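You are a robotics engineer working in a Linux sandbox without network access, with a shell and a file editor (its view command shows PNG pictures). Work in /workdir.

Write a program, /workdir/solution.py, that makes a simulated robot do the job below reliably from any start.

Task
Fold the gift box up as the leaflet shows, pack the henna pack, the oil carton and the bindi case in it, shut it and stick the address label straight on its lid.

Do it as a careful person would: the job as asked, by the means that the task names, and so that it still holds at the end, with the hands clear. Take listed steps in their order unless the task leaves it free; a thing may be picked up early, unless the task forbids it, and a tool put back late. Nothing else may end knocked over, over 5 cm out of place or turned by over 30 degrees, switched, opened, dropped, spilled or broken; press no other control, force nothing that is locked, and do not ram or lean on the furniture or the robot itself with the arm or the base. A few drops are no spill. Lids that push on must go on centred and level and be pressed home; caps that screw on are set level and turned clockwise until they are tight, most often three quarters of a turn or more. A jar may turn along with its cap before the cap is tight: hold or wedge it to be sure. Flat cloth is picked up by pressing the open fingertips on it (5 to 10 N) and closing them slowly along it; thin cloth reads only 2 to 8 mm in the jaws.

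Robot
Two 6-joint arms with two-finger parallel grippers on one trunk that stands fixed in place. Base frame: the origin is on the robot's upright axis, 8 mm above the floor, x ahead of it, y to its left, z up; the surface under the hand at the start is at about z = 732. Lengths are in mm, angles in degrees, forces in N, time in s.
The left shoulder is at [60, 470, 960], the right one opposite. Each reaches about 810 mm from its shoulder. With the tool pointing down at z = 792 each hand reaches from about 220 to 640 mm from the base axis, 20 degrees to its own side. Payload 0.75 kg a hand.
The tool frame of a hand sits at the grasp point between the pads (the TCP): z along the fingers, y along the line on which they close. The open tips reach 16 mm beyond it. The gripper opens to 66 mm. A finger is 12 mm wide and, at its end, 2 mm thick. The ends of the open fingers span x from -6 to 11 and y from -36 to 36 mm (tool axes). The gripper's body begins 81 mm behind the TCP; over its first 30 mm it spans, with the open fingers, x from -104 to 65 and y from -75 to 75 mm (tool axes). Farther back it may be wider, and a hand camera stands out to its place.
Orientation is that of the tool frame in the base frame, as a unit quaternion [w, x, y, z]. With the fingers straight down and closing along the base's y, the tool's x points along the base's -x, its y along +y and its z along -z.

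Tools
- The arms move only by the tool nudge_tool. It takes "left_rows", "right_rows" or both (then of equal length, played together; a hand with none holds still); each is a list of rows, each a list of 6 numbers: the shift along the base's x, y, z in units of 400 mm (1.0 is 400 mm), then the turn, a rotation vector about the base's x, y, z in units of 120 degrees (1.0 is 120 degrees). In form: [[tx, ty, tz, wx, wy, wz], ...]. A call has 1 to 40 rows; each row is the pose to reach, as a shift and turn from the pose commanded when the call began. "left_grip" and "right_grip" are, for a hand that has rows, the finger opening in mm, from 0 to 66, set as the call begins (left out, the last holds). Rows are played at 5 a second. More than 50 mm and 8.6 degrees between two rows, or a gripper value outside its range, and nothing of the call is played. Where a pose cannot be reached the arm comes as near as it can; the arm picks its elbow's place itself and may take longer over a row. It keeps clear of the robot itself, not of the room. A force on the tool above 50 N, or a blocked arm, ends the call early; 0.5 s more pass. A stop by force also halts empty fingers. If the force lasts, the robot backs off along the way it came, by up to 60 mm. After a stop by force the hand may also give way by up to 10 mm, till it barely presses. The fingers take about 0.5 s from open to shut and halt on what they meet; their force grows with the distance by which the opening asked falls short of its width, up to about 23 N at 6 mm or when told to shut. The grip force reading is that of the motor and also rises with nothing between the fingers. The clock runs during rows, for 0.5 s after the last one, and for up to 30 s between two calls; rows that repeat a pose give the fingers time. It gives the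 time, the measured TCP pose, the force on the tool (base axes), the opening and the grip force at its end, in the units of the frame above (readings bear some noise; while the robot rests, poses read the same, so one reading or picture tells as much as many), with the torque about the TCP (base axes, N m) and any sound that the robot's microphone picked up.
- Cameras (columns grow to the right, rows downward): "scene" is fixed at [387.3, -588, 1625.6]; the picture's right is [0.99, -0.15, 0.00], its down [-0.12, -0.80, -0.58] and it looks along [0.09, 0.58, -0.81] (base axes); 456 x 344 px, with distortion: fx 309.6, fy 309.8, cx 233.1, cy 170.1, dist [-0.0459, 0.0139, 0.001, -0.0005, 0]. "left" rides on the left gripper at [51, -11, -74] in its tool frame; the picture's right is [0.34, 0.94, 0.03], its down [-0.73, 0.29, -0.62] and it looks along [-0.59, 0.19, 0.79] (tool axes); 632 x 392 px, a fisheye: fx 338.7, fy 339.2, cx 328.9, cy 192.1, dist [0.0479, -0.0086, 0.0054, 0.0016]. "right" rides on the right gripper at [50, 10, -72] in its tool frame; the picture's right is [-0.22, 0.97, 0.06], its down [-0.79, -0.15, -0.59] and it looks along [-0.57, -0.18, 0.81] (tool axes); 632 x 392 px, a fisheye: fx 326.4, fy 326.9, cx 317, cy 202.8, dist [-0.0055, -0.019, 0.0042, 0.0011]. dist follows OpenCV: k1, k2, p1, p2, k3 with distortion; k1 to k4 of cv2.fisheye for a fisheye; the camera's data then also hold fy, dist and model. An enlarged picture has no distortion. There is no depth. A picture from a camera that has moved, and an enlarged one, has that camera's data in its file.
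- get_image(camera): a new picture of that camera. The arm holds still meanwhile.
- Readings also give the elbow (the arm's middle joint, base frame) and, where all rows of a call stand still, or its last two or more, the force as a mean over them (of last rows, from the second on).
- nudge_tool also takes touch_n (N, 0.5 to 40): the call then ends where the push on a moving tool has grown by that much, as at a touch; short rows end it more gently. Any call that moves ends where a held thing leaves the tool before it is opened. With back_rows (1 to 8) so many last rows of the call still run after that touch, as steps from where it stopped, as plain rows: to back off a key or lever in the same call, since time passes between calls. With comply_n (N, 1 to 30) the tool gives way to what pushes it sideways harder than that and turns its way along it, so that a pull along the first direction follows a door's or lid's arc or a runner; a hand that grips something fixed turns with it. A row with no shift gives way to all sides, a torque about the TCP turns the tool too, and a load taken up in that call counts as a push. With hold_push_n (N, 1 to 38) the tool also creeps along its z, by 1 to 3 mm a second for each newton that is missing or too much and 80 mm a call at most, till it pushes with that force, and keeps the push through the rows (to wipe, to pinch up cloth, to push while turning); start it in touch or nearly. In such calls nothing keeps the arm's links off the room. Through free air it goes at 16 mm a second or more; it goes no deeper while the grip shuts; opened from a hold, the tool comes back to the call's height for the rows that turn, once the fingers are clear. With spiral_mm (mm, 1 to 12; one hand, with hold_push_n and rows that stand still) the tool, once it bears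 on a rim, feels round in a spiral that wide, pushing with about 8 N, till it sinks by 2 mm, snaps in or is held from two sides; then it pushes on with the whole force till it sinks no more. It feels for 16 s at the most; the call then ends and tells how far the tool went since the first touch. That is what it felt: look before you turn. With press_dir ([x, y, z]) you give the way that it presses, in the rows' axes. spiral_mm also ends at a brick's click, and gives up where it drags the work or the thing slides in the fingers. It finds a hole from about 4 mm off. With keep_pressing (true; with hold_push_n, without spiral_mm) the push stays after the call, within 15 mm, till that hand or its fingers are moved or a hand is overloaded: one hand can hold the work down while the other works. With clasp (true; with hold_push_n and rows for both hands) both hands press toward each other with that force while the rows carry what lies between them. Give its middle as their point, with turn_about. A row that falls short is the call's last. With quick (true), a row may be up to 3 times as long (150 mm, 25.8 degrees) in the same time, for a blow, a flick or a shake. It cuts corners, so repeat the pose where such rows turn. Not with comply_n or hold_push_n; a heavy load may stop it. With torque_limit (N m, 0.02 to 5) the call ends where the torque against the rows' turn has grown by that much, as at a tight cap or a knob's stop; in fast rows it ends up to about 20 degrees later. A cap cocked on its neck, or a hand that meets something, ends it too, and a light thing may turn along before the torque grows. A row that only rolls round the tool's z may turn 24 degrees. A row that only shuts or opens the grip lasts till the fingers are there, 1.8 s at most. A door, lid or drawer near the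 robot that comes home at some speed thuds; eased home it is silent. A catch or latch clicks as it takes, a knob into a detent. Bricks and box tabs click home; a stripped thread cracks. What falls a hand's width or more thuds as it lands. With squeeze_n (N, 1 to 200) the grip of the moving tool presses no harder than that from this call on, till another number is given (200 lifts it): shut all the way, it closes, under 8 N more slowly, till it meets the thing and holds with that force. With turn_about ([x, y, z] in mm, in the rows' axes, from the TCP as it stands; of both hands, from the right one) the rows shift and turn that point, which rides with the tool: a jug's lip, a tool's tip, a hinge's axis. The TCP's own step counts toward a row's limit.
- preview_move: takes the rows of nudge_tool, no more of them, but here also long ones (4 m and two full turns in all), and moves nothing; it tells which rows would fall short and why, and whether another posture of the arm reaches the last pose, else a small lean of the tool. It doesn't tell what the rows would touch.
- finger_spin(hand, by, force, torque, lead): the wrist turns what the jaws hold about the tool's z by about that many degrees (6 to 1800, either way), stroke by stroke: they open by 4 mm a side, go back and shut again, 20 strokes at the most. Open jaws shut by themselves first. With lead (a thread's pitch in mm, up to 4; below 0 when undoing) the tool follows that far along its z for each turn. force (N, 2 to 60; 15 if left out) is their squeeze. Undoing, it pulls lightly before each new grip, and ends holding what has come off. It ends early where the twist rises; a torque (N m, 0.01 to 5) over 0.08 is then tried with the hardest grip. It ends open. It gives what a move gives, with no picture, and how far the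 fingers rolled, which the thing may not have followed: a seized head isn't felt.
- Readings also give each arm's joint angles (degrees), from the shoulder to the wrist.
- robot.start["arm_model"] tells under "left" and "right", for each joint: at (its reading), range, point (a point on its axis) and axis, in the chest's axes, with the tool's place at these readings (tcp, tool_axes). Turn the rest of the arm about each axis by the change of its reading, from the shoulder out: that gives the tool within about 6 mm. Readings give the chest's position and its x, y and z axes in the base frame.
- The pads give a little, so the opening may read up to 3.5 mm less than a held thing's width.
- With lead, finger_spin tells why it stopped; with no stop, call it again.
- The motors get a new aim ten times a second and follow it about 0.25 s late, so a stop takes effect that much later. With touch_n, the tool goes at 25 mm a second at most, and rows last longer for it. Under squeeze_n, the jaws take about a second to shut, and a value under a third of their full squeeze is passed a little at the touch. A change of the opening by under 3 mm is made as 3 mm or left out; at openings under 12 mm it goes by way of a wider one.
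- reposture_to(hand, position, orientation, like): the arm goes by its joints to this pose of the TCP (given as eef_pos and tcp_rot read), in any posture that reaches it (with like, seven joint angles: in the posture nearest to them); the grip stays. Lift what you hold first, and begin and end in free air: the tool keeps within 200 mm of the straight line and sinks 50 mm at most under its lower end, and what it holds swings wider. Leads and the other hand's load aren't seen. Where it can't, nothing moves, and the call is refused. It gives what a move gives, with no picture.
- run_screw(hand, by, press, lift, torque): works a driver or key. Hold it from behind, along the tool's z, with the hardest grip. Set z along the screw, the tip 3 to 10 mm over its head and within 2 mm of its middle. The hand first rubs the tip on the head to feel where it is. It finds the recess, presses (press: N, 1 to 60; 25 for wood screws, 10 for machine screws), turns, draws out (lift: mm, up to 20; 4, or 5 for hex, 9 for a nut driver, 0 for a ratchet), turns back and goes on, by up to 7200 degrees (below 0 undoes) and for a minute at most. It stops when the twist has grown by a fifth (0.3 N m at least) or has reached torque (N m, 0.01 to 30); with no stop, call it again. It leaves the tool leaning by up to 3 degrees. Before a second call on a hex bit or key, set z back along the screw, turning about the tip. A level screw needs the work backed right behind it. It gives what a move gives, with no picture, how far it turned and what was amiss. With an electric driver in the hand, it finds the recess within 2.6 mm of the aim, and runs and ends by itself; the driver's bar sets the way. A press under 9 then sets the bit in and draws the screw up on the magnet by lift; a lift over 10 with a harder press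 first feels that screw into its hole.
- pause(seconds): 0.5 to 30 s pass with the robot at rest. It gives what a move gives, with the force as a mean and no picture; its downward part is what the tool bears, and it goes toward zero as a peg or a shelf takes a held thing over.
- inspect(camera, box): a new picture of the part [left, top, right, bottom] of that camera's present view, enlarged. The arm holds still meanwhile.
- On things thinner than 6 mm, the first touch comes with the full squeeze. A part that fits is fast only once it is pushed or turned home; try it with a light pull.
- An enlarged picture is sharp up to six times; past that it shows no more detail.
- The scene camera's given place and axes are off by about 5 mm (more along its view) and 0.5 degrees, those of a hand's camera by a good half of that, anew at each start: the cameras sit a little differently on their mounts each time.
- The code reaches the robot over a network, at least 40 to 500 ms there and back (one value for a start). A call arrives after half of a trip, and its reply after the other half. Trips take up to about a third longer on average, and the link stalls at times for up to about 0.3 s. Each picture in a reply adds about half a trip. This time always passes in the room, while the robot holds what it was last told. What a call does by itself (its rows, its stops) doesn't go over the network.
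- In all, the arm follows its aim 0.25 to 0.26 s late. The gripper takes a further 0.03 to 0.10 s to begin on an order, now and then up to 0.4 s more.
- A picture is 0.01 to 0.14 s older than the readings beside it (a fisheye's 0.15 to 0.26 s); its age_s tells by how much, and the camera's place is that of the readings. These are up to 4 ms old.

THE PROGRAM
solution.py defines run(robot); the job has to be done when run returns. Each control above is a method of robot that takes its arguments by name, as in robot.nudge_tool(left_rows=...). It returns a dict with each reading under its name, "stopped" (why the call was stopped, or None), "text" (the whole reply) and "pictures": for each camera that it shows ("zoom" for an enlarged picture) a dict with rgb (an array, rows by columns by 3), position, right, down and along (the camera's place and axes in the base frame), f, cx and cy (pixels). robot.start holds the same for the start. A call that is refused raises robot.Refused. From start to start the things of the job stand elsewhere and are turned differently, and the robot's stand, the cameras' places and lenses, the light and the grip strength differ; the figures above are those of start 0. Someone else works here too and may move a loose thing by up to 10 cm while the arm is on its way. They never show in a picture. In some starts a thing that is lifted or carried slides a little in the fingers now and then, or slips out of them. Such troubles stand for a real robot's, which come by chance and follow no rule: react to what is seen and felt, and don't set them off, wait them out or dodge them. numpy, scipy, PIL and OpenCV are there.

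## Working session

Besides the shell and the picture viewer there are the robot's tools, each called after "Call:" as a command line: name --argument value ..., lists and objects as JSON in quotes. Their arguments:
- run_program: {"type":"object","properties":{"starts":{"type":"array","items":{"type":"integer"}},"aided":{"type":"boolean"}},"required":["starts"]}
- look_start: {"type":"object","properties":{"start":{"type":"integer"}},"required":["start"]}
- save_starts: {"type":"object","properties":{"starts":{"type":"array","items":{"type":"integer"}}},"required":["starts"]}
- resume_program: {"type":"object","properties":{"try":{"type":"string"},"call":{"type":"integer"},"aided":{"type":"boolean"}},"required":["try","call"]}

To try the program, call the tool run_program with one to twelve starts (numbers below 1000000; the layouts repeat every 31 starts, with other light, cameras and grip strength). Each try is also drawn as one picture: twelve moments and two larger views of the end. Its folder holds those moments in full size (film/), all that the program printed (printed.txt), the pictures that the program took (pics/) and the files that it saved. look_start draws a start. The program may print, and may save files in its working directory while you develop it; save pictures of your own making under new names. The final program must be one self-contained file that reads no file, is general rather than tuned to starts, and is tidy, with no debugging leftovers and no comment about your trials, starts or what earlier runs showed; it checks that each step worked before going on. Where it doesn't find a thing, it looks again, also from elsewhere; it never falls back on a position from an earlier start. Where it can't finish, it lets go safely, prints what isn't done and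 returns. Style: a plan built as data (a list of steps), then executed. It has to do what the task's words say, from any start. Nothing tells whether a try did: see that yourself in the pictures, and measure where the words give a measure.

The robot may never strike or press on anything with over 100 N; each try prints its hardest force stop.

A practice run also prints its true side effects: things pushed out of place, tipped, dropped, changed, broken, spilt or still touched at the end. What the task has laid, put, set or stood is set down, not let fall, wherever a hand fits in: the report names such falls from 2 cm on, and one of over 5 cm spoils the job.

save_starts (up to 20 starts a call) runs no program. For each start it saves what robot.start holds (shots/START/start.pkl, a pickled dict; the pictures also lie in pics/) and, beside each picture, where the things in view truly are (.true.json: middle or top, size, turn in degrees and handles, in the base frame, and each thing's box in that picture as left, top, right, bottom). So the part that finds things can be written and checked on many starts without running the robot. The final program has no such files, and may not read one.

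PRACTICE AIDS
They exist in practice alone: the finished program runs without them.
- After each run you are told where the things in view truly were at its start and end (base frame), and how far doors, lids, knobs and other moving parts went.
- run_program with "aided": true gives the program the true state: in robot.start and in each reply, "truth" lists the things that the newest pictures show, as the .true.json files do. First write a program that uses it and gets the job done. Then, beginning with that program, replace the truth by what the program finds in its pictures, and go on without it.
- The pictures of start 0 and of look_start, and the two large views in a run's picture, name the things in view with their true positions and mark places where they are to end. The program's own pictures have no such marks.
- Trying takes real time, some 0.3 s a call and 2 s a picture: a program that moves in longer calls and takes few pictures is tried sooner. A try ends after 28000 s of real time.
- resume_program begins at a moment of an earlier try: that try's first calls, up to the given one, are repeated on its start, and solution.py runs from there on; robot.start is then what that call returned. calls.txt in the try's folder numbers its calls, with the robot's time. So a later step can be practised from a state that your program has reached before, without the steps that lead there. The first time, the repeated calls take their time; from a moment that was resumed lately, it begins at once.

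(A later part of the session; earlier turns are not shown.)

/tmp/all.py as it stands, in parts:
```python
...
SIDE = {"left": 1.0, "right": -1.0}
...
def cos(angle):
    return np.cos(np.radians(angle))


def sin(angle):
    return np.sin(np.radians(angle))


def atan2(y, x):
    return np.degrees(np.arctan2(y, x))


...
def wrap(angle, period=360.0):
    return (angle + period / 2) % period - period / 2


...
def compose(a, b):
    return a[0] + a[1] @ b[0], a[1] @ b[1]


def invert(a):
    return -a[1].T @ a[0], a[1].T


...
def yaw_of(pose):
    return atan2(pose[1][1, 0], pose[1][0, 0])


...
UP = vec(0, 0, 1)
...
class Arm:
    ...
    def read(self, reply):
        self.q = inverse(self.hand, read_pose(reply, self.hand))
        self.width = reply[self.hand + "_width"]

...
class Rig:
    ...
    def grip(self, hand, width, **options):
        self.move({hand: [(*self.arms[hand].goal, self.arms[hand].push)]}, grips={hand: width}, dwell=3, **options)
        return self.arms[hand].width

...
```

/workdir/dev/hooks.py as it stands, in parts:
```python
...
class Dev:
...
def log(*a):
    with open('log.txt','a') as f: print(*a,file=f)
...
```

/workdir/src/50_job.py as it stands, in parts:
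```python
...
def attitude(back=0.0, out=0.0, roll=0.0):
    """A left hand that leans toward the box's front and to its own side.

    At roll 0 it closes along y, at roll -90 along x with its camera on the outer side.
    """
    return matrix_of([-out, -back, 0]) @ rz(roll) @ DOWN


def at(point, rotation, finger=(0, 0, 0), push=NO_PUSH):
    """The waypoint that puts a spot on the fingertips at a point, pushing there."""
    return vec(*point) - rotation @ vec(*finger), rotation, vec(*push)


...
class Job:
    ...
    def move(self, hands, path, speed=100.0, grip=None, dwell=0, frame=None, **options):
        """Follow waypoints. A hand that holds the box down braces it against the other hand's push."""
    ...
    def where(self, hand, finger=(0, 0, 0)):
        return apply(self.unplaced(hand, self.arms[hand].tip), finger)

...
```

```bash
cd /workdir && ./V 090_start39 6 6 230 | head -70
```

```text
#### 6 raise the back wall
#175 R [14 -3 19] e[-1.6 -0.9 -0.3] F[-3 -3 2] w60 |  
#176 R [14 -3 10] e[-0.9 -1.1 -1.4] F[4 2 36] w60 |  
#177 L [229 47 20] e[0.7 1.8 -0.4] F[1 -1 2] w66 R [14 -3 10] e[-1 -1.1 -1.5] F[1 1 33] w60 |  
#178 L [229 47 12] e[0.2 2.5 -0.2] F[0 -1 14] w66 R [14 -3 10] e[-0.8 -1.2 -1.5] F[4 3 30] w60 |  
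#179 L [229 43 12] e[-0.6 -2.4 1 ] F[-3 11 -0] w66 R [14 -3 10] e[-1.2 -1.2 -1.5] F[1 -3 26] w60 |  
  set [-0.43 -2.24  1.08]
#180 L [229 40 12] e[-0.4 -2 0.1] F[1 6 -2] w66 R [14 -3 10] e[-1.1 -1.5 -1.5] F[1 -5 27] w60 | y4 
  set [-0.08 -1.79  0.19]
#181 L [229 38 12] e[0.1 -0.5 -0.7] F[-1 10 -2] w66 R [14 -3 10] e[-1 -1.6 -1.5] F[1 -4 25] w60 |  
  set [ 0.42 -0.23 -0.43]
#182 L [192 36 112] e[-16 -22.2 2.8] F[6 -8 -1] w66 R [14 -3 10] e[-0.9 -2 -1.2] F[0 -3 26] w60 | box[359,22,751] y3 
  miss [-14.77 -22.11   2.  ]
#183 L [221 40 18] e[-0.3 -0.6 -0.5] F[1 -1 2] w66 R [14 -3 10] e[-0.8 -2.1 -1.2] F[2 3 30] w60 |  
#184 R [14 -3 40] e[-0.9 -0.3 -1.4] F[4 4 -4] w60 |  
#185 R [-9 -64 20] e[1 -1.6 -0.4] F[-2 -2 3] w26 |  
#186 R [-9 -64 11] e[-1.3 -2.6 -1.1] F[-0 1 37] w26 |  
#187 L [221 32 18] e[-9.7 -18.7 7.4] F[-6 7 2] w66 R [-9 -64 11] e[-7.5 2.5 -1.1] F[-1 -1 29] w26 |  
#188 L [-55 52 136] e[-3.3 -0.6 -0.9] F[2 -4 -3] w66 R [-9 -64 11] e[-1.9 -1.1 -1 ] F[-1 1 28] w26 |  
#190 L [124 150 122] e[0.6 0.4 -0.8] F[5 -3 -1] w66 R [-9 -64 11] e[-1.3 -1.2 -1.1] F[0 1 35] w26 |  
  seen [365.  17.] 1.9 err [-0.2  0.6] 0.1 B -0/0
CHECK FAILED raise the back wall
#200 R [14 -3 19] e[-0.9 -0.6 -0 ] F[-3 -3 2] w60 |  
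#201 R [14 -3 10] e[0.1 -0.8 -1.3] F[4 4 29] w60 |  
#202 L [229 47 20] e[-0.3 0.2 -1 ] F[2 -1 2] w66 R [14 -3 10] e[0.1 -0.8 -1.3] F[3 4 31] w60 |  
#203 L [229 47 12] e[-1 1.1 -0.3] F[-3 5 12] w65 R [14 -3 10] e[0.2 -0.8 -1.4] F[4 5 30] w60 |  
#204 L [229 43 12] e[-1.2 -5.7 4.5] F[-4 9 -0] w66 R [14 -3 10] e[-0 -1.3 -1.3] F[0 -5 25] w60 | y2 B=1 
  set [-0.96 -5.64  4.31]
#205 L [229 37 12] e[-1.4 -1.8 -0.2] F[1 6 -1] w66 R [14 -3 10] e[-0.1 -1.8 -1.4] F[-1 -6 27] w60 | box[359,21,751] y1 
  set [-1.16 -1.61 -0.05]
#206 L [229 35 12] e[-0.2 -3.3 1.8] F[-3 10 -1] w66 R [14 -3 10] e[-0.1 -2.3 -1.4] F[1 -4 24] w60 | box[360,21,751] y0 
  set [ 0.02 -3.13  1.78]
#207 L [229 31 12] e[0 -2.9 1 ] F[0 8 -2] w66 R [14 -3 10] e[0.2 -2.3 -1.5] F[0 -5 24] w60 |  
  set [ 0.5  -2.72  0.9 ]
#208 L [192 26 112] e[-16.6 -23 2.8] F[7 -8 -0] w66 R [14 -3 10] e[0 -2.5 -1.5] F[-2 -3 26] w60 | box[360,20,751] y-2 
  miss [-15.21 -22.7    2.18]
#209 L [221 30 18] e[0.7 -1.1 0.9] F[-1 1 2] w66 R [14 -3 10] e[0.1 -2.6 -1.5] F[2 2 29] w60 |  
#210 R [14 -3 40] e[0.2 -1.5 -1.9] F[4 3 -4] w60 | box[360,21,751] 
#211 R [-9 -64 20] e[0.8 -1.5 -0.1] F[-3 -3 2] w26 |  
#212 R [-9 -64 11] e[0.1 -1.7 -1.3] F[-0 1 32] w26 |  
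#213 L [221 22 18] e[-11.1 -20.3 5.8] F[-7 7 1] w66 R [-9 -64 11] e[-6.6 3.3 -1 ] F[-1 -1 28] w26 |  
#214 L [-55 42 136] e[-3.5 -1.7 -0.5] F[5 -4 -2] w66 R [-9 -64 11] e[-1.1 -0.5 -1 ] F[1 0 31] w26 |  
#216 L [124 150 122] e[-0.3 -0.1 -1.2] F[6 -2 -1] w66 R [-9 -64 11] e[-0.6 -0.5 -1.1] F[1 2 32] w26 |  
  seen [366.  16.] -2.3 err [0.1 0.8] 0.2 B 0/-0
CHECK FAILED raise the back wall
#226 R [14 -3 19] e[0.3 -1.2 -1.1] F[-3 -4 3] w60 |  
#227 R [14 -3 10] e[1.1 -1.7 -1.3] F[4 3 30] w59 | box[360,20,751] 
#228 L [229 47 20] e[0.3 1 -1 ] F[1 -1 1] w66 R [14 -3 10] e[1.1 -1.7 -1.3] F[3 3 31] w59 |  
#229 L [229 47 12] e[-0.6 1.6 -0.4] F[-5 3 10] w66 R [14 -3 10] e[1.2 -1.8 -1.3] F[5 6 27] w59 |  
#230 L [229 43 12] e[-1.5 -5.6 3.2] F[-3 10 0] w66 R [14 -3 10] e[0.8 -2.1 -1.4] F[2 -4 23] w60 | B=1 
  set [-1.24 -5.54  3.12]
#231 L [229 37 12] e[-1 -5.8 2.7] F[4 4 -1] w66 R [14 -3 10] e[0.6 -2.5 -1.3] F[1 -5 24] w60 | y-4 
  set [-0.61 -5.72  2.44]
#232 L [229 31 12] e[0.2 -6 4.4] F[-0 6 -1] w66 R [14 -3 10] e[0.1 -2.8 -1.3] F[1 -5 24] w60 | box[360,19,751] y-5 
  set [ 0.68 -5.83  4.18]
#233 L [229 24 12] e[-0 -3 2.5] F[1 5 -2] w66 R [14 -3 10] e[-0.4 -2.9 -1.3] F[1 -3 23] w60 | y-7 
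  set [ 0.3  -2.98  2.17]
#234 L [192 19 112] e[-17.3 -25.4 1.2] F[8 -8 -1] w66 R [14 -3 10] e[-0.6 -3.1 -1.3] F[2 -2 24] w60 | y-8 
  miss [-15.9  -25.19   0.47]
#235 L [221 23 18] e[1.2 0.3 0 ] F[-7 7 1] w66 R [14 -3 10] e[-0.5 -3.1 -1.4] F[3 2 33] w60 |  
#236 R [14 -3 40] e[0.3 -1.4 -1 ] F[3 4 -4] w60 |  
#237 R [-9 -64 20] e[-0.9 -0.6 -1.1] F[-3 -2 3] w26 |  
#238 R [-9 -64 11] e[-0.4 -0.8 -1.1] F[2 1 33] w26 |  
#239 L [221 15 18] e[-12.1 -21.8 6.7] F[-8 7 2] w66 R [-9 -64 11] e[-3.9 1.2 -1 ] F[-2 -0 29] w26 |  
#240 L [-55 35 136] e[-3.2 -0.9 -1.3] F[4 -4 -1] w66 R [-9 -64 11] e[-0.6 -0.3 -1.2] F[2 1 29] w26 |  
#242 L [124 150 122] e[0.7 0.5 -2.5] F[7 -3 -2] w66 R [-9 -64 11] e[-0.6 -0.6 -1.3] F[1 2 34] w26 |  
  seen [366.  14.] -8.8 err [-0.2  1.4] 0.0 B -0/0
CHECK FAILED raise the back wall
#252 R [14 -3 19] e[-0 -1.4 0.1] F[-1 -3 3] w60 |  
#253 R [14 -3 10] e[0.1 -2.2 -1.3] F[4 5 30] w60 |  
```

```bash
cd /workdir
for s in 40 43 49 50 62 63 64 75 46; do echo "== $s $(./V 090_start$s 14 | grep seen | tail -1 | cut -c1-30)"; ./V 090_start$s 15 15 200 | awk '/L \[-3 7[0-9] 1[01]\]/{p=1} p' | grep '^#' | sed 's/^#[0-9]* L \[[^]]*\] //; s/F\[[^]]*\] //; s/[LR][fb]e=[0-9]* //g' | cut -c1-70 | tr '\n' ';' | cut -c1-640; echo; done
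```

```text
== 40   seen [377.  -2.] -0.4 err [-
e[1.1 0.1 0.9] w36 | Li=50 ;e[0.3 -1.9 2.1] w30 | box[375,2,750] Li=58 ;e[-0.9 -5.7 4.8] w8 | box[374,-3,752] t1 Lt=69 Li=111 ;e[0.1 -1.2 2.8] w14 | box[374,3,750] y-1 t0 Lo=89 Lt=71 Li=103 ;e[-0.4 -1.2 2 ] w13 | box[373,4,750] ;e[-0.1 0.1 1.9] w8 | box[374,3,753] t2 Lo=90 Lt=73 Li=107 ;e[-1.6 -0.7 3.8] w10 | box[373,2,752] y0 t1 Lt=76 Li=104 ;e[-0.5 -0.7 4.3] w15 | box[373,2,750] t0 Li=102 ;e[-0.5 0.4 0.2] w15 | box[374,2,750] y-1 Lt=78 Li=101 ;e[-0.3 0.8 -0 ] w8 | box[375,4,756] y0 t4 Lt=81 Li=99 ['heard: click'];e[-0.2 0.4 3.8] w10 | box[375,3,753] y-1 t2 Lt=84 Li=96 ;e[-0.6 0.1 4.4] w30 | box[375,3,750] t0 Lt=83 ;e[-0.3 -0.6 -0.

== 43   seen [381. -25.] -4.7 err [-
e[2.4 2.2 0.1] w35 | box[376,-19,744] Lo=89 Li=52 ;e[0.4 1.2 1.2] w30 | box[375,-20,744] Li=59 ;e[0.7 0 0.8] w9 | box[375,-21,745] y-5 Lo=90 Lt=72 Li=108 ;e[-0.1 -0.5 0.7] w15 | box[375,-21,744] Lt=70 ;e[-0.4 0.5 -0.9] w15 |  ;e[-0.9 0.1 -0.8] w8 | box[374,-21,747] t2 Lt=73 ;e[-1.1 -0.5 0.6] w10 | box[376,-23,745] y-4 t1 Lt=84 Li=96 ['heard: cl;e[-1.1 0.5 1 ] w30 | box[376,-24,744] t0 Li=95 ;e[-1.9 0.7 -0.1] w30 |  ;

== 49   seen [382. -19.] -1.2 err [-
e[0.2 -1.1 1.2] w36 | Li=51 ;e[0.2 -1.8 2.3] w30 | box[382,-17,740] Li=59 ;e[-0.9 -3.2 3.2] w9 | box[380,-18,741] t1 Lo=90 Lt=67 Li=113 ;e[-1 -3.1 3.3] w15 | box[380,-16,740] y-2 t0 F=90 Lo=89 Lt=72 Li=102 ;e[0.4 -0.5 0.6] w15 | box[380,-13,740] y-3 Lt=73 Li=100 ;e[1.1 0.1 1 ] w8 | box[382,-15,744] y-2 t3 Lo=90 Lt=72 Li=108 ;e[1.2 -1.7 3.3] w10 | box[384,-17,742] y0 t1 Lt=84 Li=97 ['heard: clic;e[1.2 -2.7 3.8] w30 | box[384,-19,740] t0 Lt=83 Li=96 ;e[0.1 -0.7 -1.3] w30 |  ;

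== 50   seen [377. -34.] 1.1 err [-0
e[0.6 -0.8 -0.3] w34 | Lo=89 Li=53 ;e[0.3 -0.9 -0.1] w28 | box[371,-38,744] Li=61 ;e[-0.8 -1 1.1] w9 | box[369,-37,746] t1 Lo=90 Lt=69 Li=111 ;e[-0.5 -0.1 0.1] w15 | box[369,-34,744] y0 t0 Lo=89 Lt=72 Li=101 ;e[-0.1 0.3 -0.5] w15 | box[369,-33,744] ;e[-0.3 0.3 -0.2] w8 | box[370,-36,748] y1 t2 B=89 Lo=90 Lt=80 Li=100 [;e[-0.3 -2.4 2.7] w10 | box[371,-39,746] y2 t1 Lt=89 Li=91 ;e[-0.3 -2.7 3.2] w30 | box[371,-40,744] y1 t0 Lo=89 Lt=88 ;e[-0.6 -0 -0.3] w30 |  ;

== 62   seen [385.  36.] 1.6 err [-0
e[1.7 -0.9 2.4] w35 | Lo=89 Li=51 ;e[1.4 -2 1.8] w30 | box[381,37,734] Li=58 ;e[-0.7 -0.8 0.8] w9 | box[378,38,734] y1 Lo=90 Lt=71 Li=109 ;e[-0.4 -2.3 1 ] w15 | Lt=70 Li=108 ;e[-0.5 1.9 -0.9] w15 | box[379,40,734] ;e[-0.9 2.5 -0.8] w8 | box[379,42,737] t2 Lt=72 ;e[0.9 -2.3 1.7] w10 | box[383,36,736] y2 B=89 Lt=78 Li=102 ;e[0.9 -3.5 2.1] w15 | box[383,35,734] t0 Li=101 ;e[-0.9 0.6 -1.1] w15 | box[382,39,734] Lt=79 Li=100 ;e[-0.6 0.9 -1 ] w8 | box[382,40,738] t3 Lt=82 Li=99 ['heard: click'];e[0.1 -3.1 3.2] w10 | box[384,36,737] t2 Lt=83 Li=98 ;e[0.6 -3 3.4] w30 | box[384,35,734] t0 Lt=82 Li=97 ;e[-1.1 1.9 -2.3] w30 |  ;

== 63   seen [381.  -1.] -1.2 err [-
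e[-0.7 -0.3 0.3] w37 | box[380,-1,745] Li=49 ;e[0.5 -0 -0.2] w30 | box[380,-2,745] y-2 Lo=89 Lt=98 Li=60 ;e[0.6 -2.8 1.5] w9 | box[379,-5,746] t1 Lo=90 Lt=66 Li=114 ;e[0.1 -1.9 1.7] w15 | box[380,-2,746] Lo=89 Lt=72 Li=103 ;e[-0.6 0.1 -0.4] w15 | box[378,1,745] y-3 t0 Lt=73 Li=100 ;e[-1.3 0.4 -0.3] w8 | box[379,-2,748] y-2 t2 Lo=90 Li=107 Lw=-1 ;e[0.4 -3.2 3.5] w10 | box[382,-6,747] y0 Lt=84 Li=97 ['heard: click'];e[0.1 -2.9 3.5] w30 | box[383,-7,745] t0 Lt=83 Li=96 ;e[-0.2 -0.3 -1.1] w30 |  ;

== 64   seen [379. -57.] -0.7 err [-
e[0.4 -0.5 0.1] w37 | B=89 Li=51 ;e[0.7 0.4 0.2] w30 | box[384,-56,734] y-1 Li=59 ;e[-0.8 -0.1 1 ] w9 | box[381,-56,735] t1 F=89 Lo=90 Lt=68 Li=112 ;e[-0.5 1 1 ] w14 | box[382,-54,734] y-2 t0 Lt=71 Li=105 ;e[-1.2 2.1 -2.1] w16 | box[381,-53,734] ;e[-1.9 2.4 -1.6] w8 | box[381,-54,737] y-1 t2 Lt=73 Li=108 ;e[-0.2 -2.6 2.2] w10 | box[385,-59,737] y0 Lt=83 Li=97 ['heard: click';e[0.4 -0.8 2.8] w30 | box[386,-60,734] t0 Li=96 ;e[-0.9 0.5 -2.3] w30 |  ;

== 75   seen [ 380. -105.] -1.8 err 
e[-0.4 -0.1 1.2] w37 | Lo=89 Lt=98 Li=51 ;e[0.2 0.1 1.9] w30 | box[381,-105,750] Lo=88 Lt=90 Li=67 ;e[0.4 -1.3 2 ] w9 | box[381,-107,751] t1 Lo=90 Lt=68 Li=112 ;e[1.3 0.3 1.9] w14 | box[381,-103,750] y-3 t0 Lo=89 Lt=71 Li=103 ;e[0.5 0.5 0.3] w14 | box[381,-102,750] Lt=72 ;e[0.5 0.7 0.3] w8 | box[383,-105,754] y-2 t3 Lo=90 Lt=73 Li=107 ;e[1.1 -2.2 4.6] w9 | box[384,-107,752] y-1 t2 Lt=84 Li=97 ['heard: cli;e[0.3 -2.8 5.4] w30 | box[384,-109,750] t0 Lt=83 Li=96 ;e[0.6 0.5 -1 ] w30 |  ;

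== 46   seen [371. -74.] 3.7 err [ 0
e[-0.5 -0.1 -1 ] w36 | Li=53 ;e[-0.3 -0.5 -0.6] w30 | Li=59 ;e[-0.9 -1 0.6] w9 | box[369,-75,741] y3 t1 Lo=90 Lt=68 Li=112 ;e[-1.7 -1.5 0.5] w15 | box[368,-74,739] t0 Lo=89 Lt=72 Li=102 ;e[-0.1 0.9 -1.1] w15 | box[369,-70,739] y2 Li=101 ;e[-0.3 1.1 -0.9] w8 | box[370,-73,743] y3 t2 Lo=90 Lt=74 Li=106 ;e[0.2 -3.1 2.6] w9 | box[372,-77,742] y4 t1 Lt=85 Li=96 ['heard: click;e[-0.2 -1.8 2.7] w30 | box[372,-78,739] t0 Lt=84 Li=95 ;e[-0.4 0.6 -1.9] w30 |  ;
```

```bash
cd /workdir && cat src/35_model.py; cat dev/e65.py | head -30; cat build.py; ./V 090_start43 6 6 200 | sed 's/ R \[.*|/ |/' | head -20
```

```text
# ---------------------------------------------------------------- the box as hinged panels

def both_halves(half):
    return half + [(x, -y) for x, y in half[::-1]]


def list_panels():
    """Name: (parent, a point on its crease, the way it lies from there when flat, its flat outline)."""
    ear = [(54.3, 85), (101.6, 85), (100, 106.7), (85.9, 131.4), (58.3, 131.4), (54.3, 127.4)]
    wing = [(105.8, 77), (108.8, 88.5), (118, 100), (133, 111.8), (148.5, 120), (181.5, 120), (196.1, 77)]
    panels = {
        "floor": (None, None, None, both_halves([(-51.6, 88.3), (51.6, 88.3)])),
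        "front": ("floor", (-51.6, 0), (-1, 0), both_halves([(-94.2, 3), (-98.5, 8.4), (-103.7, 10), (-103.7, 85), (-51.6, 85)])),
        "back": ("floor", (51.6, 0), (1, 0), both_halves([(51.6, 85), (104.6, 85)])),
        "lid": ("back", (104.6, 0), (1, 0), both_halves([(104.6, 77), (202.6, 77)])),
        "flap": ("lid", (202.6, 0), (1, 0), both_halves([(202.6, 72), (229, 72), (236.5, 70), (242.8, 65.3), (247.2, 59), (249.2, 51.7)]))}
    for side, s in SIDE.items():
        for name, parent, y, outline in (
                ("front ear", "front", 85, [(-x, y) for x, y in ear]),
                ("back ear", "back", 85, ear),
                ("wing", "lid", 77, wing),
                ("outer", "floor", 88.3, [(-52.3, 88.3), (52.3, 88.3), (52.3, 141.4), (-52.3, 141.4)]),
                ("top", side + " outer", 141.4, [(-48.4, 141.4), (48.4, 141.4), (48, 147.9), (-48, 147.9)]),
                ("inner", side + " top", 147.9, [(-48, 147.9), (48, 147.9), (45.4, 197.5), (-45.4, 197.5)])):
            panels[f"{side} {name}"] = parent, (0, s * y), (0, s), [(x, s * y) for x, y in outline]
    return panels


PANELS = list_panels()


def panel_poses(angles):
    """For each panel, the pose that takes it from the flat blank to its place in the box's frame."""
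    poses = {"floor": (np.zeros(3), np.eye(3))}
    for name, (parent, point, flat, _) in list(PANELS.items())[1:]:
        turn, pivot = matrix_of(angles.get(name, 0.0) * vec(flat[1], -flat[0], 0)), vec(*point, CARD / 2)
        poses[name] = compose(poses[parent], (pivot - turn @ pivot, turn))
    return poses
def experiment(job):
    mv=Job.move; Dev.quiet=True
    def m(self,hands,path,speed=100.0,*a,**k):
        if len(path)>20:
            mv(self,hands,path[:9],speed); s='   RESULT F %.0f f%s e%s'%(Dev.truth['gift box front wall']['now'],self.rig.reply[hands+'_contact_force'],(self.where(hands)-path[8][0]).round(1))
            mv(self,hands,path[9:14],speed); log(s,'| F %.0f f%s e%s'%(Dev.truth['gift box front wall']['now'],self.rig.reply[hands+'_contact_force'],(self.where(hands)-path[13][0]).round(1)))
            return mv(self,hands,[at(path[13][0]-(8,0,0),path[13][1])],speed)
        return mv(self,hands,path,speed,*a,**k)
    Job.move=m
    hand=job.near
    job.pin(OTHER[hand], 29, 10, 40, 45)
    for back,out,roll,pre in VARS:
        log('RESULT VAR',back,out,roll,pre,'F0',Dev.truth['gift box front wall']['now'])
        hinge, r, finger = Hinge((-51.6, 29, CARD / 2), (-1, 0, 0)), attitude(back, out, roll), (10, -33, 0)
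        try: job.pry(hand, hinge, 52.1, (1, 0, 0), r, finger, 66, (pre, 12), 4.5,5)
        except Failed as e: log('RESULT',e); job.rise(hand,60)
VARS=((9,16,-90,15),(9,16,-105,15),(9,16,-90,10),(9,16,-90,21),(2,16,-90,15),(16,16,-90,15),(9,28,-90,15),(9,5,-90,15),(9,16,-120,15),(9,16,-79,15),(9,16,-105,10),(2,16,-105,15))
import sys,glob,base64,zlib,re,pickle
src=''.join(open(f).read() for f in sorted(glob.glob('/workdir/src/*.py')))
if sys.argv[1]=='final':
    out='\n'.join(l for l in src.split('\n') if not l.endswith('# DEV'))
else:
    st=[]
    for run,cp in zip(sys.argv[2::2],sys.argv[3::2]):
        d=sorted(glob.glob('/workdir/runs/'+run+'*'))[0]; raw=pickle.load(open(f'{d}/states.pkl','rb'))[cp]
        st.append(base64.b64encode(zlib.compress(raw)).decode())
        print('resume',d.split('/')[-1],'call',pickle.loads(raw)['calls'])
    out=src+open('/workdir/dev/model.py').read()+open('/workdir/dev/hooks.py').read()+open('/workdir/dev/survey.py').read()+'\nSTATE=%r\n'%st+open('/workdir/dev/'+sys.argv[1]+'.py').read()
compile(out,'solution.py','exec'); open('/workdir/solution.py','w').write(out)
#### 6 raise the back wall
#121 L [14 3 19] e[-0 0.3 1 ] F[-3 3 3] w60 |  
#122 L [14 3 10] e[-0.4 0.7 -0.4] F[1 -3 32] w60 |  
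#123 L [14 3 10] e[-0.4 0.8 -0.4] F[1 -3 33] w60 |  
#124 L [14 3 10] e[-0.3 0.8 -0.5] F[1 -3 33] w60 |  
#125 L [14 3 10] e[-0.3 1 -0.6] F[-1 4 28] w60 |  
  set [-1.19 -4.38  1.41]
#126 L [14 3 10] e[0.4 1.2 -0.9] F[-0 4 29] w60 | y-1 
  set [-0.52 -0.54  0.73]
#127 L [14 3 10] e[0.9 1.4 -0.8] F[0 6 29] w60 | box[371,-21,744] 
  set [ 1.1  -2.59  0.85]
#128 L [14 3 10] e[0.9 1.3 -0.7] F[1 3 28] w60 |  
  set [0.74 0.54 0.44]
#129 L [14 3 10] e[0.8 1.4 -0.8] F[-1 2 27] w60 | y0 B=6 lid=-2 
  miss [-13.64 -19.16   1.84]
#130 L [14 3 10] e[0.8 1.4 -0.7] F[3 -3 32] w60 |  
#131 L [14 3 40] e[1 0.4 -0.8] F[3 -4 -4] w60 | box[371,-20,748] y-1 t4 
#132 L [-9 64 20] e[-0 1.1 0 ] F[-2 2 3] w26 |  
#133 L [-9 64 11] e[0.3 2.2 -0.5] F[2 -2 34] w26 | box[371,-20,744] t0 
#134 L [-9 64 11] e[-6.5 -2.6 -0.6] F[-1 1 30] w26 | box[372,-20,744] y0 lid=-1 
```

```bash
cd /workdir && cat dev/hooks.py | cut -c1-260; cat dev/gtrace.py | head -20
```

```text
# ======== DEV HOOKS
import pickle, base64, zlib, traceback, time
np.set_printoptions(suppress=True, precision=2, linewidth=220)
class Dev:
    states={}; calls=0; rec=[]; truth={}; views=[]; rig=None; job=None; npic=0; t0=time.process_time(); quiet=False; fresh=set()
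def log(*a):
    with open('log.txt','a') as f: print(*a,file=f)
class Spy:
    def __init__(s,robot): s.r=robot; s.start=robot.start; s.Refused=robot.Refused; s.note(robot.start)
    def note(s,o):
        Dev.fresh={t['name'] for t in o.get('truth') or []}
        for t in o.get('truth') or []: Dev.truth[t['name']]=t
    def __getattr__(s,n):
        def f(**kw):
            o=getattr(s.r,n)(**kw); Dev.calls+=1; s.note(o)
            return o
        return f
SHORT={'front wall':'F','back wall':'B','lid':'lid','tuck flap':'flap'}
for _h in HANDS:
    for _k,_v in {'front ear':'fe','back ear':'be','outer wall':'o','wall top':'t','inner wall':'i','lid wing':'w'}.items(): SHORT[_h+' '+_k]=_h[0].upper()+_v
def tstate():
    T=Dev.truth
    if 'gift box' not in T: return ''
    b=T['gift box']
    return 'box%s y%.0f t%s '%([int(v) for v in b['centre']],b['yaw']+90,b.get('tilt'))+' '.join('%s=%.0f%s'%(v,T['gift box '+k]['now'],'' if 'gift box '+k in Dev.fresh else '?') for k,v in SHORT.items() if 'gift box '+k in T and abs(T['gift box '+k]['now'])>=
def tchange():
    s=tstate().replace(', ',',').replace('?','').split(); old=getattr(Dev,'last',[]); Dev.last=s
    return ' '.join(x for x in s if x not in old)
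_play=Rig.play
def play(self,call):
    try: return _play(self,call)
    finally:
        o=self.reply; s='#%d'%Dev.calls
        Dev.rec.append(dict(call=Dev.calls,o={k:v for k,v in o.items() if k!='pictures'},arms={h:dict(q=a.q,aim=a.aim,cmd=a.command,heading=a.heading,sag=a.sag,friction=a.friction,tip=a.tip,goal=a.goal) for h,a in self.arms.items()},hands=[h for h in HANDS if 
        Dev.states[str(Dev.calls)]=freeze()
        box=getattr(Dev.job,'box',None)
        for h in HANDS:
            if h+'_rows' in call:
                a=self.arms[h]; fr=invert(box) if box is not None else (np.zeros(3),np.eye(3))
                g=apply(fr,a.goal[0]); s+=' %s %s e%s F%s w%.0f'%(h[0].upper(),g.round(0),(apply(fr,a.tip[0])-g).round(1),(fr[1]@o[h+'_contact_force']).round(0),a.width)
        _L,_R=self.arms['left'],self.arms['right']; _g=hand_gap(_L.tip,_L.width,_R.tip,_R.width)
        if _g[0]<8: s+=' GAP %.0f %s'%_g
        notes=[l for l in o['text'].split('\n') if not l.startswith(('clock','left_','right_','chest','left joints','right joints'))]
        import re
        if not Dev.quiet or notes: log(re.sub(r' +',' ',s).replace('. ',' ').replace('.]',']').replace('[ ','['),'|',tchange(),[n[:70] for n in notes] or '')
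Rig.play=play
_look=Rig.look
def look(self,c,*a,**k):
    v=_look(self,c,*a,**k)
    Dev.views.append(dict(cam=c,call=Dev.calls,lens=v.lens,png=cv2.imencode('.png',v.rgb)[1],pose=v.pose,truth=dict(Dev.truth),fresh=set(Dev.fresh),tips={h:self.arms[h].tip for h in HANDS},widths={h:self.arms[h].width for h in HANDS},box=getattr(Dev.job,'box',
    return v
Rig.look=look
def snap(name,centre=(40,0,30),w=170,cams=('scene',)):
    rig=Dev.rig
    for cam in cams:
        if cam=='scene':
            v=View(Dev.scene,camera_pose(Dev.scene)); c=apply(Dev.job.box,centre); u=v.project(c); r=w*v.lens['f']/np.linalg.norm(c-v.pose[0])
            bx=np.clip(np.r_[u-[r,.75*r],u+[r,.75*r]],0,[455,343,455,343])
            rgb=rig.robot.inspect(camera='scene',box=[int(x) for x in bx])['pictures']['zoom']['rgb']
        else: rgb=rig.look(cam).rgb[::-1,::-1]
        Dev.npic+=1; cv2.imwrite('s%02d_%s_%s.png'%(Dev.npic,name,cam[0]),np.asarray(rgb,np.uint8)[...,::-1])
    log('  snap',Dev.npic,name,tstate())
def freeze():
    rig=Dev.rig
    return pickle.dumps(dict(rig={k:({a:b for a,b in v.items() if a not in('pictures','truth')} if k=='reply' else v) for k,v in rig.__dict__.items() if k not in('arms','robot')},arms={h:a.__dict__ for h,a in rig.arms.items()},job={k:({n:(b.name,b.pose,b.size)
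def checkpoint(name):
    Dev.states[name]=freeze()
    log('== checkpoint',name,'call',Dev.calls,'t %.0f cpu %.0f'%(Dev.rig.reply['clock'],time.process_time()-Dev.t0),tstate())
def run(robot):
    spy=Spy(robot)
    if STATE:
        st=min((pickle.loads(zlib.decompress(base64.b64decode(x))) for x in STATE),key=lambda st:sum(np.linalg.norm(vec(*st['rig']['reply'][h+'_eef_pos'])-robot.start[h+'_eef_pos']) for h in HANDS))
        rig=Rig.__new__(Rig); rig.__dict__.update(st['rig']); rig.robot=spy; rig.arms={}
        for h in HANDS: rig.arms[h]=Arm.__new__(Arm); rig.arms[h].__dict__.update(st['arms'][h])
        job=Job(rig); job.__dict__.update(st['job']); job.things={n:Block(*b) for n,b in job.things.items()}; Dev.calls=st['calls']; Dev.truth=dict(st['truth'],**Dev.truth); Dev.scene=st['scene']
    else:
        rig=Rig(spy); job=Job(rig); Dev.scene=dict(robot.start['pictures']['scene'],rgb=np.zeros((1,1,3)))
    Dev.rig,Dev.job=rig,job
    try: experiment(job)
    except Exception: log(traceback.format_exc()); print(traceback.format_exc()[-50:])
    pickle.dump(Dev.views,open('views.pkl','wb'))
    pickle.dump(Dev.states,open('states.pkl','wb'))
    pickle.dump(Dev.rec,open('rec.pkl','wb'))
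    log('END',tstate())
def draw(*a,**k): pass

def relocate(job):
    job.box,job.angles=true_box(Dev.truth,Dev.fresh,job.box[0][2]); log('  relocate',job.box[0],'%.1f'%yaw_of(job.box))
exec(open('/workdir/dev/lib.py').read())
import re
k=int(sys.argv[1]); n={17:HENNA,18:OIL,19:BINDI}[k]
for a in sys.argv[2:]:
  for d in sorted(glob.glob('runs/'+a+'*')):
    R=pickle.load(open(d+'/rec.pkl','rb'))
    cp={int(m[0]):int(m[1]) for m in re.findall(r'checkpoint s(\d+) call (\d+)',open(d+'/log.txt').read())}
    T={}; last=None; print(d)
    for r in R:
        T.update({t['name']:t for t in r['o'].get('truth') or []})
        if not(cp.get(k,0)<r['call']<cp.get(25,9999)) or n not in T or 'gift box' not in T: continue
        b=T['gift box']; t=T[n]; Rb=rz(b['yaw']+90); p=(vec(*t['centre'])-b['centre'])@Rb
        tip=apply(invert(r['box']),r['arms']['left']['tip'][0])
        if abs(p[1])<200 and abs(p[0])<60 and (last is None or np.abs(p-last).max()>1.5): print('  ',r['call'],max(s for s in cp if cp[s]<r['call']),'gift',p.round(),'yaw',wrap(t['yaw']-b['yaw']-90,180),'tilt',t['tilt'],'tip',tip.round(),'w',r['o']['left_width'],b['centre'][:2]); last=p
```

```bash
cd /workdir && cat > dev/pinch.py <<'EOF'
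exec(open('/workdir/dev/lib.py').read())
d=sorted(glob.glob('runs/'+sys.argv[1]+'*'))[0]; hand=sys.argv[2]; a,b=int(sys.argv[3]),int(sys.argv[4])
T={}
for r in pickle.load(open(d+'/rec.pkl','rb')):
    T.update({t['name']:t for t in r['o'].get('truth') or []})
    if a<=r['call']<=b:
        p,R=compose(invert(r['box']),r['arms'][hand]['tip']); g=compose(invert(r['box']),r['arms'][hand]['goal'])[1]
        B=T['gift box']
        print(r['call'],'tip',p.round(1),'lean %.1f/%.1f'%(-SIDE[hand]*np.degrees(np.arcsin(R[1,2])),-SIDE[hand]*np.degrees(np.arcsin(g[1,2]))),'yaw %.1f'%wrap(atan2(R[1,1],R[0,1])-90+yaw_of(r['box'])-B['yaw']-90,180),'w',r['o'][hand+'_width'],r['o'][hand+'_gripper_force'],B['centre'],B.get('tilt'),[T['gift box %s %s'%(hand,k)]['now'] for k in('outer wall','wall top','inner wall')],[T['gift box '+k]['now'] for k in('front wall','back wall')], 'click' in r['o']['text'])
EOF
python3 dev/pinch.py 090_start45 left 346 360; echo; grep -n "Lt=69 Li=111" runs/090_start40/log.txt | cut -c1-20 | head -1
```

```text
346 tip [-3.5 72.4 11.4] lean -0.2/-0.0 yaw 0.6 w 35.7 0.6 [387.0, 50.0, 750.0] 0 [88.7, 98.5, 50.6] [88.6, 88.8] False
347 tip [-3.3 73.9 11.7] lean -5.6/-5.9 yaw 1.0 w 29.9 0.8 [387.0, 48.0, 750.0] 0 [88.8, 98.3, 59.0] [88.6, 88.8] False
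348 tip [-1.9 81.7 15.7] lean -5.1/-5.9 yaw 1.0 w 8.8 24.2 [388.0, 47.0, 752.0] 1 [90.4, 70.1, 110.0] [88.6, 88.8] False
349 tip [-2.4 83.1 15.5] lean -5.5/-5.9 yaw 0.9 w 14.6 0.1 [388.0, 47.0, 750.0] 0 [89.8, 70.0, 108.4] [88.6, 88.8] False
350 tip [-2.6 84.6 12.6] lean 2.7/3.0 yaw 0.9 w 15.0 0.3 [388.0, 48.0, 750.0] 0 [89.8, 70.4, 108.1] [88.6, 88.8] False
351 tip [-2.5 85.  12.8] lean 2.9/3.0 yaw 0.7 w 9.5 25.3 [388.0, 51.0, 751.0] 0 [89.8, 70.4, 108.2] [88.6, 88.8] False
352 tip [-4.2 84.8 13.8] lean -9.8/-9.9 yaw 1.7 w 10.5 24.6 [387.0, 49.0, 752.0] 1 [90.5, 70.1, 110.0] [88.6, 88.8] False
353 tip [-3.9 84.6 14.4] lean -9.6/-9.9 yaw 1.7 w 15.0 3.1 [389.0, 51.0, 751.0] 0 [90.5, 69.4, 106.1] [88.6, 88.8] False
354 tip [-3.  85.5 12.4] lean 5.0/5.0 yaw -0.2 w 13.9 0.1 [389.0, 52.0, 750.0] 0 [89.5, 70.6, 105.0] [88.6, 88.8] False
355 tip [-3.2 86.1 12.3] lean 4.9/5.0 yaw -0.4 w 10.5 24.8 [389.0, 53.0, 751.0] 0 [89.7, 70.6, 106.9] [88.6, 88.8] False
356 tip [-3.3 87.3 12.5] lean -9.9/-9.9 yaw 1.8 w 10.5 24.7 [389.0, 51.0, 751.0] 1 [90.5, 68.7, 111.3] [88.6, 88.7] False
357 tip [-2.8 86.6 13.1] lean -9.7/-9.9 yaw 1.7 w 15.6 1.9 [390.0, 53.0, 750.0] 0 [90.5, 69.4, 105.9] [88.6, 88.7] False
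358 tip [-2.7 85.2 12.8] lean 5.6/5.9 yaw -0.5 w 14.6 0.2 [390.0, 52.0, 750.0] 0 [89.5, 70.7, 104.5] [88.6, 88.7] False
359 tip [-2.7 86.  13. ] lean 5.8/5.9 yaw -0.5 w 10.5 25.0 [390.0, 52.0, 751.0] 0 [89.7, 70.6, 106.9] [88.6, 88.7] False
360 tip [-3.  86.6 13.7] lean -9.9/-9.9 yaw 0.8 w 10.5 25.4 [390.0, 51.0, 752.0] 1 [90.5, 68.7, 111.3] [88.6, 88.7] False

231:#369 L [-3 85 12
```

```bash
cd /workdir && cat > dev/e66.py <<'EOF'
def st(job,hand,tag):
    T=Dev.truth; a=[T['gift box %s %s'%(hand,k)]['now'] for k in('outer wall','wall top','inner wall')]; s=np.cumsum(a)
    log('R',tag,'w%.1f'%job.arms[hand].width,a,'tab y %.2f h %.2f'%(88.3+53.1*cos(s[0])+6.5*cos(s[1])+53.8*cos(s[2]),53.1*sin(s[0])+6.5*sin(s[1])+52.1*sin(s[2])),'z%.1f'%job.where(hand)[2],'t',T['gift box'].get('tilt'),'CLICK'*job.rig.heard_click)
def experiment(job):
    hand='left'; Dev.quiet=True; self=job
    def pinch(lean, push=0.0,z=12): return at((-3, 85, z), attitude(14, lean, -180), push=-push * UP)
    def stroke(first,leans,push,z=12,sq=200):
        self.rig.grip(hand,15,squeeze_n=200); self.move(hand,[pinch(first,0,z)],60,dwell=1); st(job,hand,'open')
        self.rig.grip(hand,0,squeeze_n=sq); self.move(hand,[pinch(first,push/2,z)],30,dwell=2); st(job,hand,'shut %d z%d sq%d'%(first,z,sq))
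        for l in leans:
            self.move(hand,[pinch(l,push,z)],30); st(job,hand,'  %d'%l)
    st(job,hand,'start')
    for l in (1,-1,-3,-6,-10):
        self.move(hand,[pinch(l)],30); st(job,hand,'  %d'%l)
    for v in ((-2,(-5,-10,-3,4,-3,-10),0),(4,(0,-4,-10),0,12,8),(4,(0,-4,-10),0,30),(4,(0,-4,-10),0,44)):
        if job.rig.heard_click: break
        stroke(*v)
EOF
python3 build.py e66 090_start45 351
```

```text
resume 090_start45 call 351
```

Call:
resume_program --try "090_start45" --call 351 --aided true

```text
start 45: the program ran to its end; ended at 830 s after 23 calls; force stops 0; side effects: bk box left side is still touched; bk box left inner is still touched; picture: runs/091_start45/film.png
truly, at the start (base frame, mm): gift box middle [341.0, -29.0, 750.0], turned -71.0 degrees; henna pack middle [282.0, 467.0, 766.0], turned 71.0 degrees; gift box inside top [345.0, -28.0, 752.0], turned -71.0 degrees; oil carton middle [354.0, 431.0, 768.0], turned -33.0 degrees; bindi case middle [417.0, 366.0, 764.0], turned -45.0 degrees; address label middle [436.0, -293.0, 824.0], turned -54.0 degrees; gift box back wall middle [415.0, -4.0, 750.0], turned to -0.0 degrees (shut 90.0, open 0.0); gift box front wall middle [268.0, -54.0, 750.0], turned to 0.0 degrees (shut 90.0, open 0.0); gift box left outer wall middle [304.0, 80.0, 750.0], turned to -0.0 degrees (shut 90.0, open 0.0); gift box left back ear middle [379.0, 97.0, 750.0], turned to 0.0 degrees (shut 90.0, open 0.0); gift box right outer wall middle [378.0, -138.0, 750.0], turned to -0.0 degrees (shut 90.0, open 0.0); gift box right back ear middle [448.0, -105.0, 750.0], turned to 0.0 degrees (shut 90.0, open 0.0); gift box left front ear middle [234.0, 48.0, 750.0],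 turned to -0.0 degrees (shut 90.0, open 0.0); gift box left wall top middle [294.0, 108.0, 750.0], turned to -0.0 degrees (shut 90.0, open 0.0); gift box lid middle [487.0, 21.0, 750.0], turned to -0.0 degrees (shut 90.0, open 0.0); gift box right front ear middle [303.0, -155.0, 750.0], turned to -0.0 degrees (shut 90.0, open 0.0)
truly, at the end (base frame, mm): gift box middle [396.0, 52.0, 752.0], turned -89.0 degrees; henna pack middle [282.0, 467.0, 766.0], turned 71.0 degrees; gift box inside top [400.0, 52.0, 754.0], turned -89.0 degrees; oil carton middle [354.0, 431.0, 768.0], turned -33.0 degrees; bindi case middle [417.0, 366.0, 764.0], turned -45.0 degrees; address label middle [436.0, -293.0, 824.0], turned -54.0 degrees; gift box left inner wall middle [395.0, 133.0, 782.0], turned to 98.7 degrees (shut 90.0, open 0.0); gift box left outer wall middle [395.0, 139.0, 781.0], turned to 90.5 degrees (shut 90.0, open 0.0); gift box left front ear middle [365.0, 136.0, 779.0], turned to 90.0 degrees (shut 90.0, open 0.0); gift box left wall top middle [395.0, 135.0, 807.0], turned to 81.8 degrees (shut 90.0, open 0.0); gift box left back ear middle [424.0, 136.0, 780.0], turned to 90.0 degrees (shut 90.0, open 0.0); gift box front wall middle [344.0, 51.0, 778.0], turned to 89.0 degrees (shut 90.0, open 0.0); gift box left lid wing middle [448.0, 146.0, 858.0], turned to -0.2 degrees (shut 90.0, open 0.0); gift box back wall middle [448.0, 52.0, 779.0], turned to 89.0 degrees (shut 90.0, open 0.0); gift box right lid wing middle [454.0, -46.0, 854.0], turned to -10.7 degrees (shut 90.0, open 0.0); gift box right wall top middle [396.0, -35.0, 804.0], turned to 83.2 degrees (shut 90.0, open 0.0)
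truly, parts that move: gift box back wall turns from 90 (shut) to 0 (open) degrees: -0 at the start, -0 to 111.2 on the way, 89 at the end; gift box front wall turns from 90 (shut) to 0 (open) degrees: 0 at the start, 0 to 135.9 on the way, 89 at the end; gift box left outer wall turns from 90 (shut) to 0 (open) degrees: -0 at the start, -0 to 90.5 on the way, 90.5 at the end; gift box left back ear turns from 90 (shut) to 0 (open) degrees: 0 at the start, -1 to 154.7 on the way, 90 at the end; gift box right outer wall turns from 90 (shut) to 0 (open) degrees: -0 at the start, -0 to 92.4 on the way, 89.5 at the end; gift box right back ear turns from 90 (shut) to 0 (open) degrees: 0 at the start, -5.3 to 150.8 on the way, 89.4 at the end; gift box left front ear turns from 90 (shut) to 0 (open) degrees: -0 at the start, -2.9 to 154.6 on the way, 90 at the end; gift box left wall top turns from 90 (shut) to 0 (open) degrees: -0 at the start, -0 to 98.5 on the way, 81.8 at the end
```

```bash
cd /workdir && D=$(ls -dt runs/* | head -1); echo $D; cut -c1-150 $D/log.txt
```

```text
runs/091_start45
R start w9.5 [89.8, 70.4, 108.2] tab y 80.87 h 3.22 z12.8 t 0 
R   1 w9.5 [89.8, 70.4, 108.2] tab y 80.87 h 3.22 z12.6 t 0 
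R   -1 w9.2 [90.5, 69.5, 109.1] tab y 80.88 h 3.23 z13.5 t 1 
R   -3 w9.5 [90.5, 69.4, 109.2] tab y 80.89 h 3.24 z13.2 t 0 
R   -6 w9.9 [90.5, 69.4, 109.2] tab y 80.89 h 3.24 z14.8 t 1 
R   -10 w10.5 [90.5, 69.3, 109.4] tab y 80.99 h 3.25 z17.3 t 2 
#358 L [-3 85 12] e[0.7 -0.4 -0.1] F[-0 -1 -1] w15 | box[391,52,750] y1 t0 F=89 B=89 Lfe=89 Lbe=89 Lo=90 Lt=71 Li=104 Rfe=89 Rbe=89 Ro=90 Rt=83 Ri=96 
R open w15.0 [89.3, 71.6, 102.0] tab y 76.16 h 3.52 z11.9 t 0 
R shut -2 z12 sq200 w8.2 [90.4, 69.6, 110.4] tab y 82.20 h 3.22 z11.8 t 0 
R   -5 w8.8 [90.4, 72.8, 107.4] tab y 82.27 h 2.88 z13.3 t 1 
R   -10 w9.5 [90.5, 75.8, 104.5] tab y 82.27 h 2.54 z16.9 t 2 
R   -3 w8.5 [90.4, 71.6, 108.6] tab y 82.31 h 3.01 z12.3 t 0 
R   4 w8.2 [90.0, 68.6, 111.5] tab y 82.34 h 3.37 z12.4 t 4 
R   -3 w8.5 [90.4, 70.9, 109.3] tab y 82.34 h 3.09 z12.8 t 0 
R   -10 w9.9 [90.5, 76.3, 104.0] tab y 82.26 h 2.49 z16.7 t 2 
R open w15.0 [89.6, 77.8, 101.3] tab y 81.11 h 2.43 z12.0 t 0 
#370 L [-3 85 12] e[-0.8 0.4 0.4] F[4 -4 1] w9 | box[393,51,752] y0 t1 Lfe=90 Lbe=90 Lt=80 Li=100 ['heard: click']
R shut 4 z12 sq8 w8.8 [89.6, 80.3, 100.1] tab y 82.27 h 2.14 z12.4 t 1 CLICK
R   0 w8.8 [90.2, 80.4, 100.0] tab y 82.27 h 2.06 z12.3 t 0 CLICK
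R   -4 w8.8 [90.5, 81.0, 99.4] tab y 82.25 h 1.97 z12.3 t 0 CLICK
R   -10 w10.5 [90.5, 81.7, 98.8] tab y 82.34 h 1.89 z15.3 t 1 CLICK
END box[396, 52, 752] y1 t1 F=89 B=89 Lfe=90 Lbe=90 Lo=90 Lt=82 Li=99 Rfe=89? Rbe=89? Ro=90? Rt=83 Ri=96? Rw=-11
```

```bash
cd /workdir && for s in 40 45 46 49 50 62 63 64 75; do echo "$s $(./V 090_start$s 6 6 200 | grep -v '  set' | sed 's/^#.*|/|/' | sed -n '6,17p' | tr '\n' ' ' | sed 's/box\[[^]]*\]//g; s/  */ /g' | cut -c1-230)"; done; ./V 090_start39 3 3 170 | grep -v "^#.*| *$" | head -24
```

```text
40 | | | B=30 lid=11 miss [-0.95 -0.01 -3.91] | B=8 lid=-2 | t6 | | t0 | y-3 lid=-1 | F=81 B=110 Rw=-22 | B=61 Rw=-10 seen [372. 49.] -3.3 err [-0.5 0.6] -0.1 B 62/61 Rw 0/-10 
45 | | | B=30 lid=11 miss [ 0.31 0.43 -2.52] | B=7 lid=-2 | t6 | t5 | t0 | y0 B=8 | B=111 Rw=-23 | B=62 Rw=-11 seen [374. 49.] -0.4 err [-0.4 0.4] -0.3 B 62/62 Rw 0/-11 
46 | y5 | | B=30 lid=11 miss [-0.31 -1.49 -2.78] | B=7 lid=-2 | t6 B=8 | | t0 | y6 | y5 B=109 Lw=-24 | B=60 Lw=-11 seen [363. -72.] 4.5 err [-0. -1.4] -0.1 B 62/60 Lw 0/-11 
49 | | y0 B=29 lid=11 miss [ 1.03 -0.27 -3.26] | B=7 lid=-2 | t6 | | t0 B=8 | | y1 B=111 Rw=-17 | B=62 Rw=-7 seen [361. 19.] 0.5 err [-0.7 -0.6] 0.0 B 63/62 Rw 0/-7 == checkpoint s7 call 143 t 332 cpu 11 y1 t0 F=82? B=62? lid=1? Rw=-
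50 | y1 | | y2 B=30 lid=10 miss [-2.02 -0.67 -5.15] | B=8 lid=-2 | t6 | | t0 | B=9 | B=111 Lw=-24 | B=62 Lw=-11 seen [371. -33.] 1.7 err [-0.4 -0.2] -0.2 B 62/62 Lw 0/-11 
62 | | y5 | | lid=-1 miss [-10.15 -14.97 2.88] | | | | | | | 
63 | | | y-7 | B=31 lid=11 miss [-0.67 -0.62 -0.45] | B=8 lid=-2 | y-8 t7 F=81 | t6 | t0 | y-6 B=10 lid=-1 | y-10 B=107 Lw=-14 | y-11 B=59 Lw=-1 
64 | y-3 | | | B=30 lid=11 miss [ 0.72 -0.12 -2.67] | B=8 lid=-2 | t6 | | t0 | y-2 B=9 | y-5 B=108 Lw=-15 | B=59 Lw=-5 
75 | | y-6 | B=30 lid=11 miss [ 0.15 -1.3 -2.66] | B=8 lid=-2 | t7 | | t0 | y-4 B=9 lid=-1 | y-8 B=110 Lw=-16 | y-9 B=61 Lw=-5 seen [384. -95.] -9.0 err [-0.8 0.7] 0.1 B 62/61 Lw 0/-5 
#### 3 make room to fold
  seen [341.  -4.] 1.0 err [ 0. -0.] -0.0 
TROUBLE Traceback (most recent call last):
<run_path>.Failed: the box does not look as it should
#79 L [-15 176 129] e[-1.1 -0.7 -0.1] F[2 -3 -2] w66 | box[335,2,751] y2 t0 
  place [369.    20.   751.79] 4 cost 3 now 87
CHECK FAILED make room to fold
  seen [340.  -4.] 1.0 err [-0.5 -0.8] 0.0 
  place [369.    20.   751.79] 4 cost 3 now 89
#98 L [52 150 4] e[1.8 -0.8 2.7] F[-1 1 -2] w0 R [65 -99 4] e[0.4 2.7 2.3] F[1 1 -2] w0 | box[359,24,751] y5 
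  seen [365.  19.] 4.4 err [-0.   0.9] 0.0 
  place [369.    20.   751.79] 4 cost 3 now 14
== checkpoint s4 call 107 t 178 cpu 11 box[359, 24, 751] y5 t0 
```

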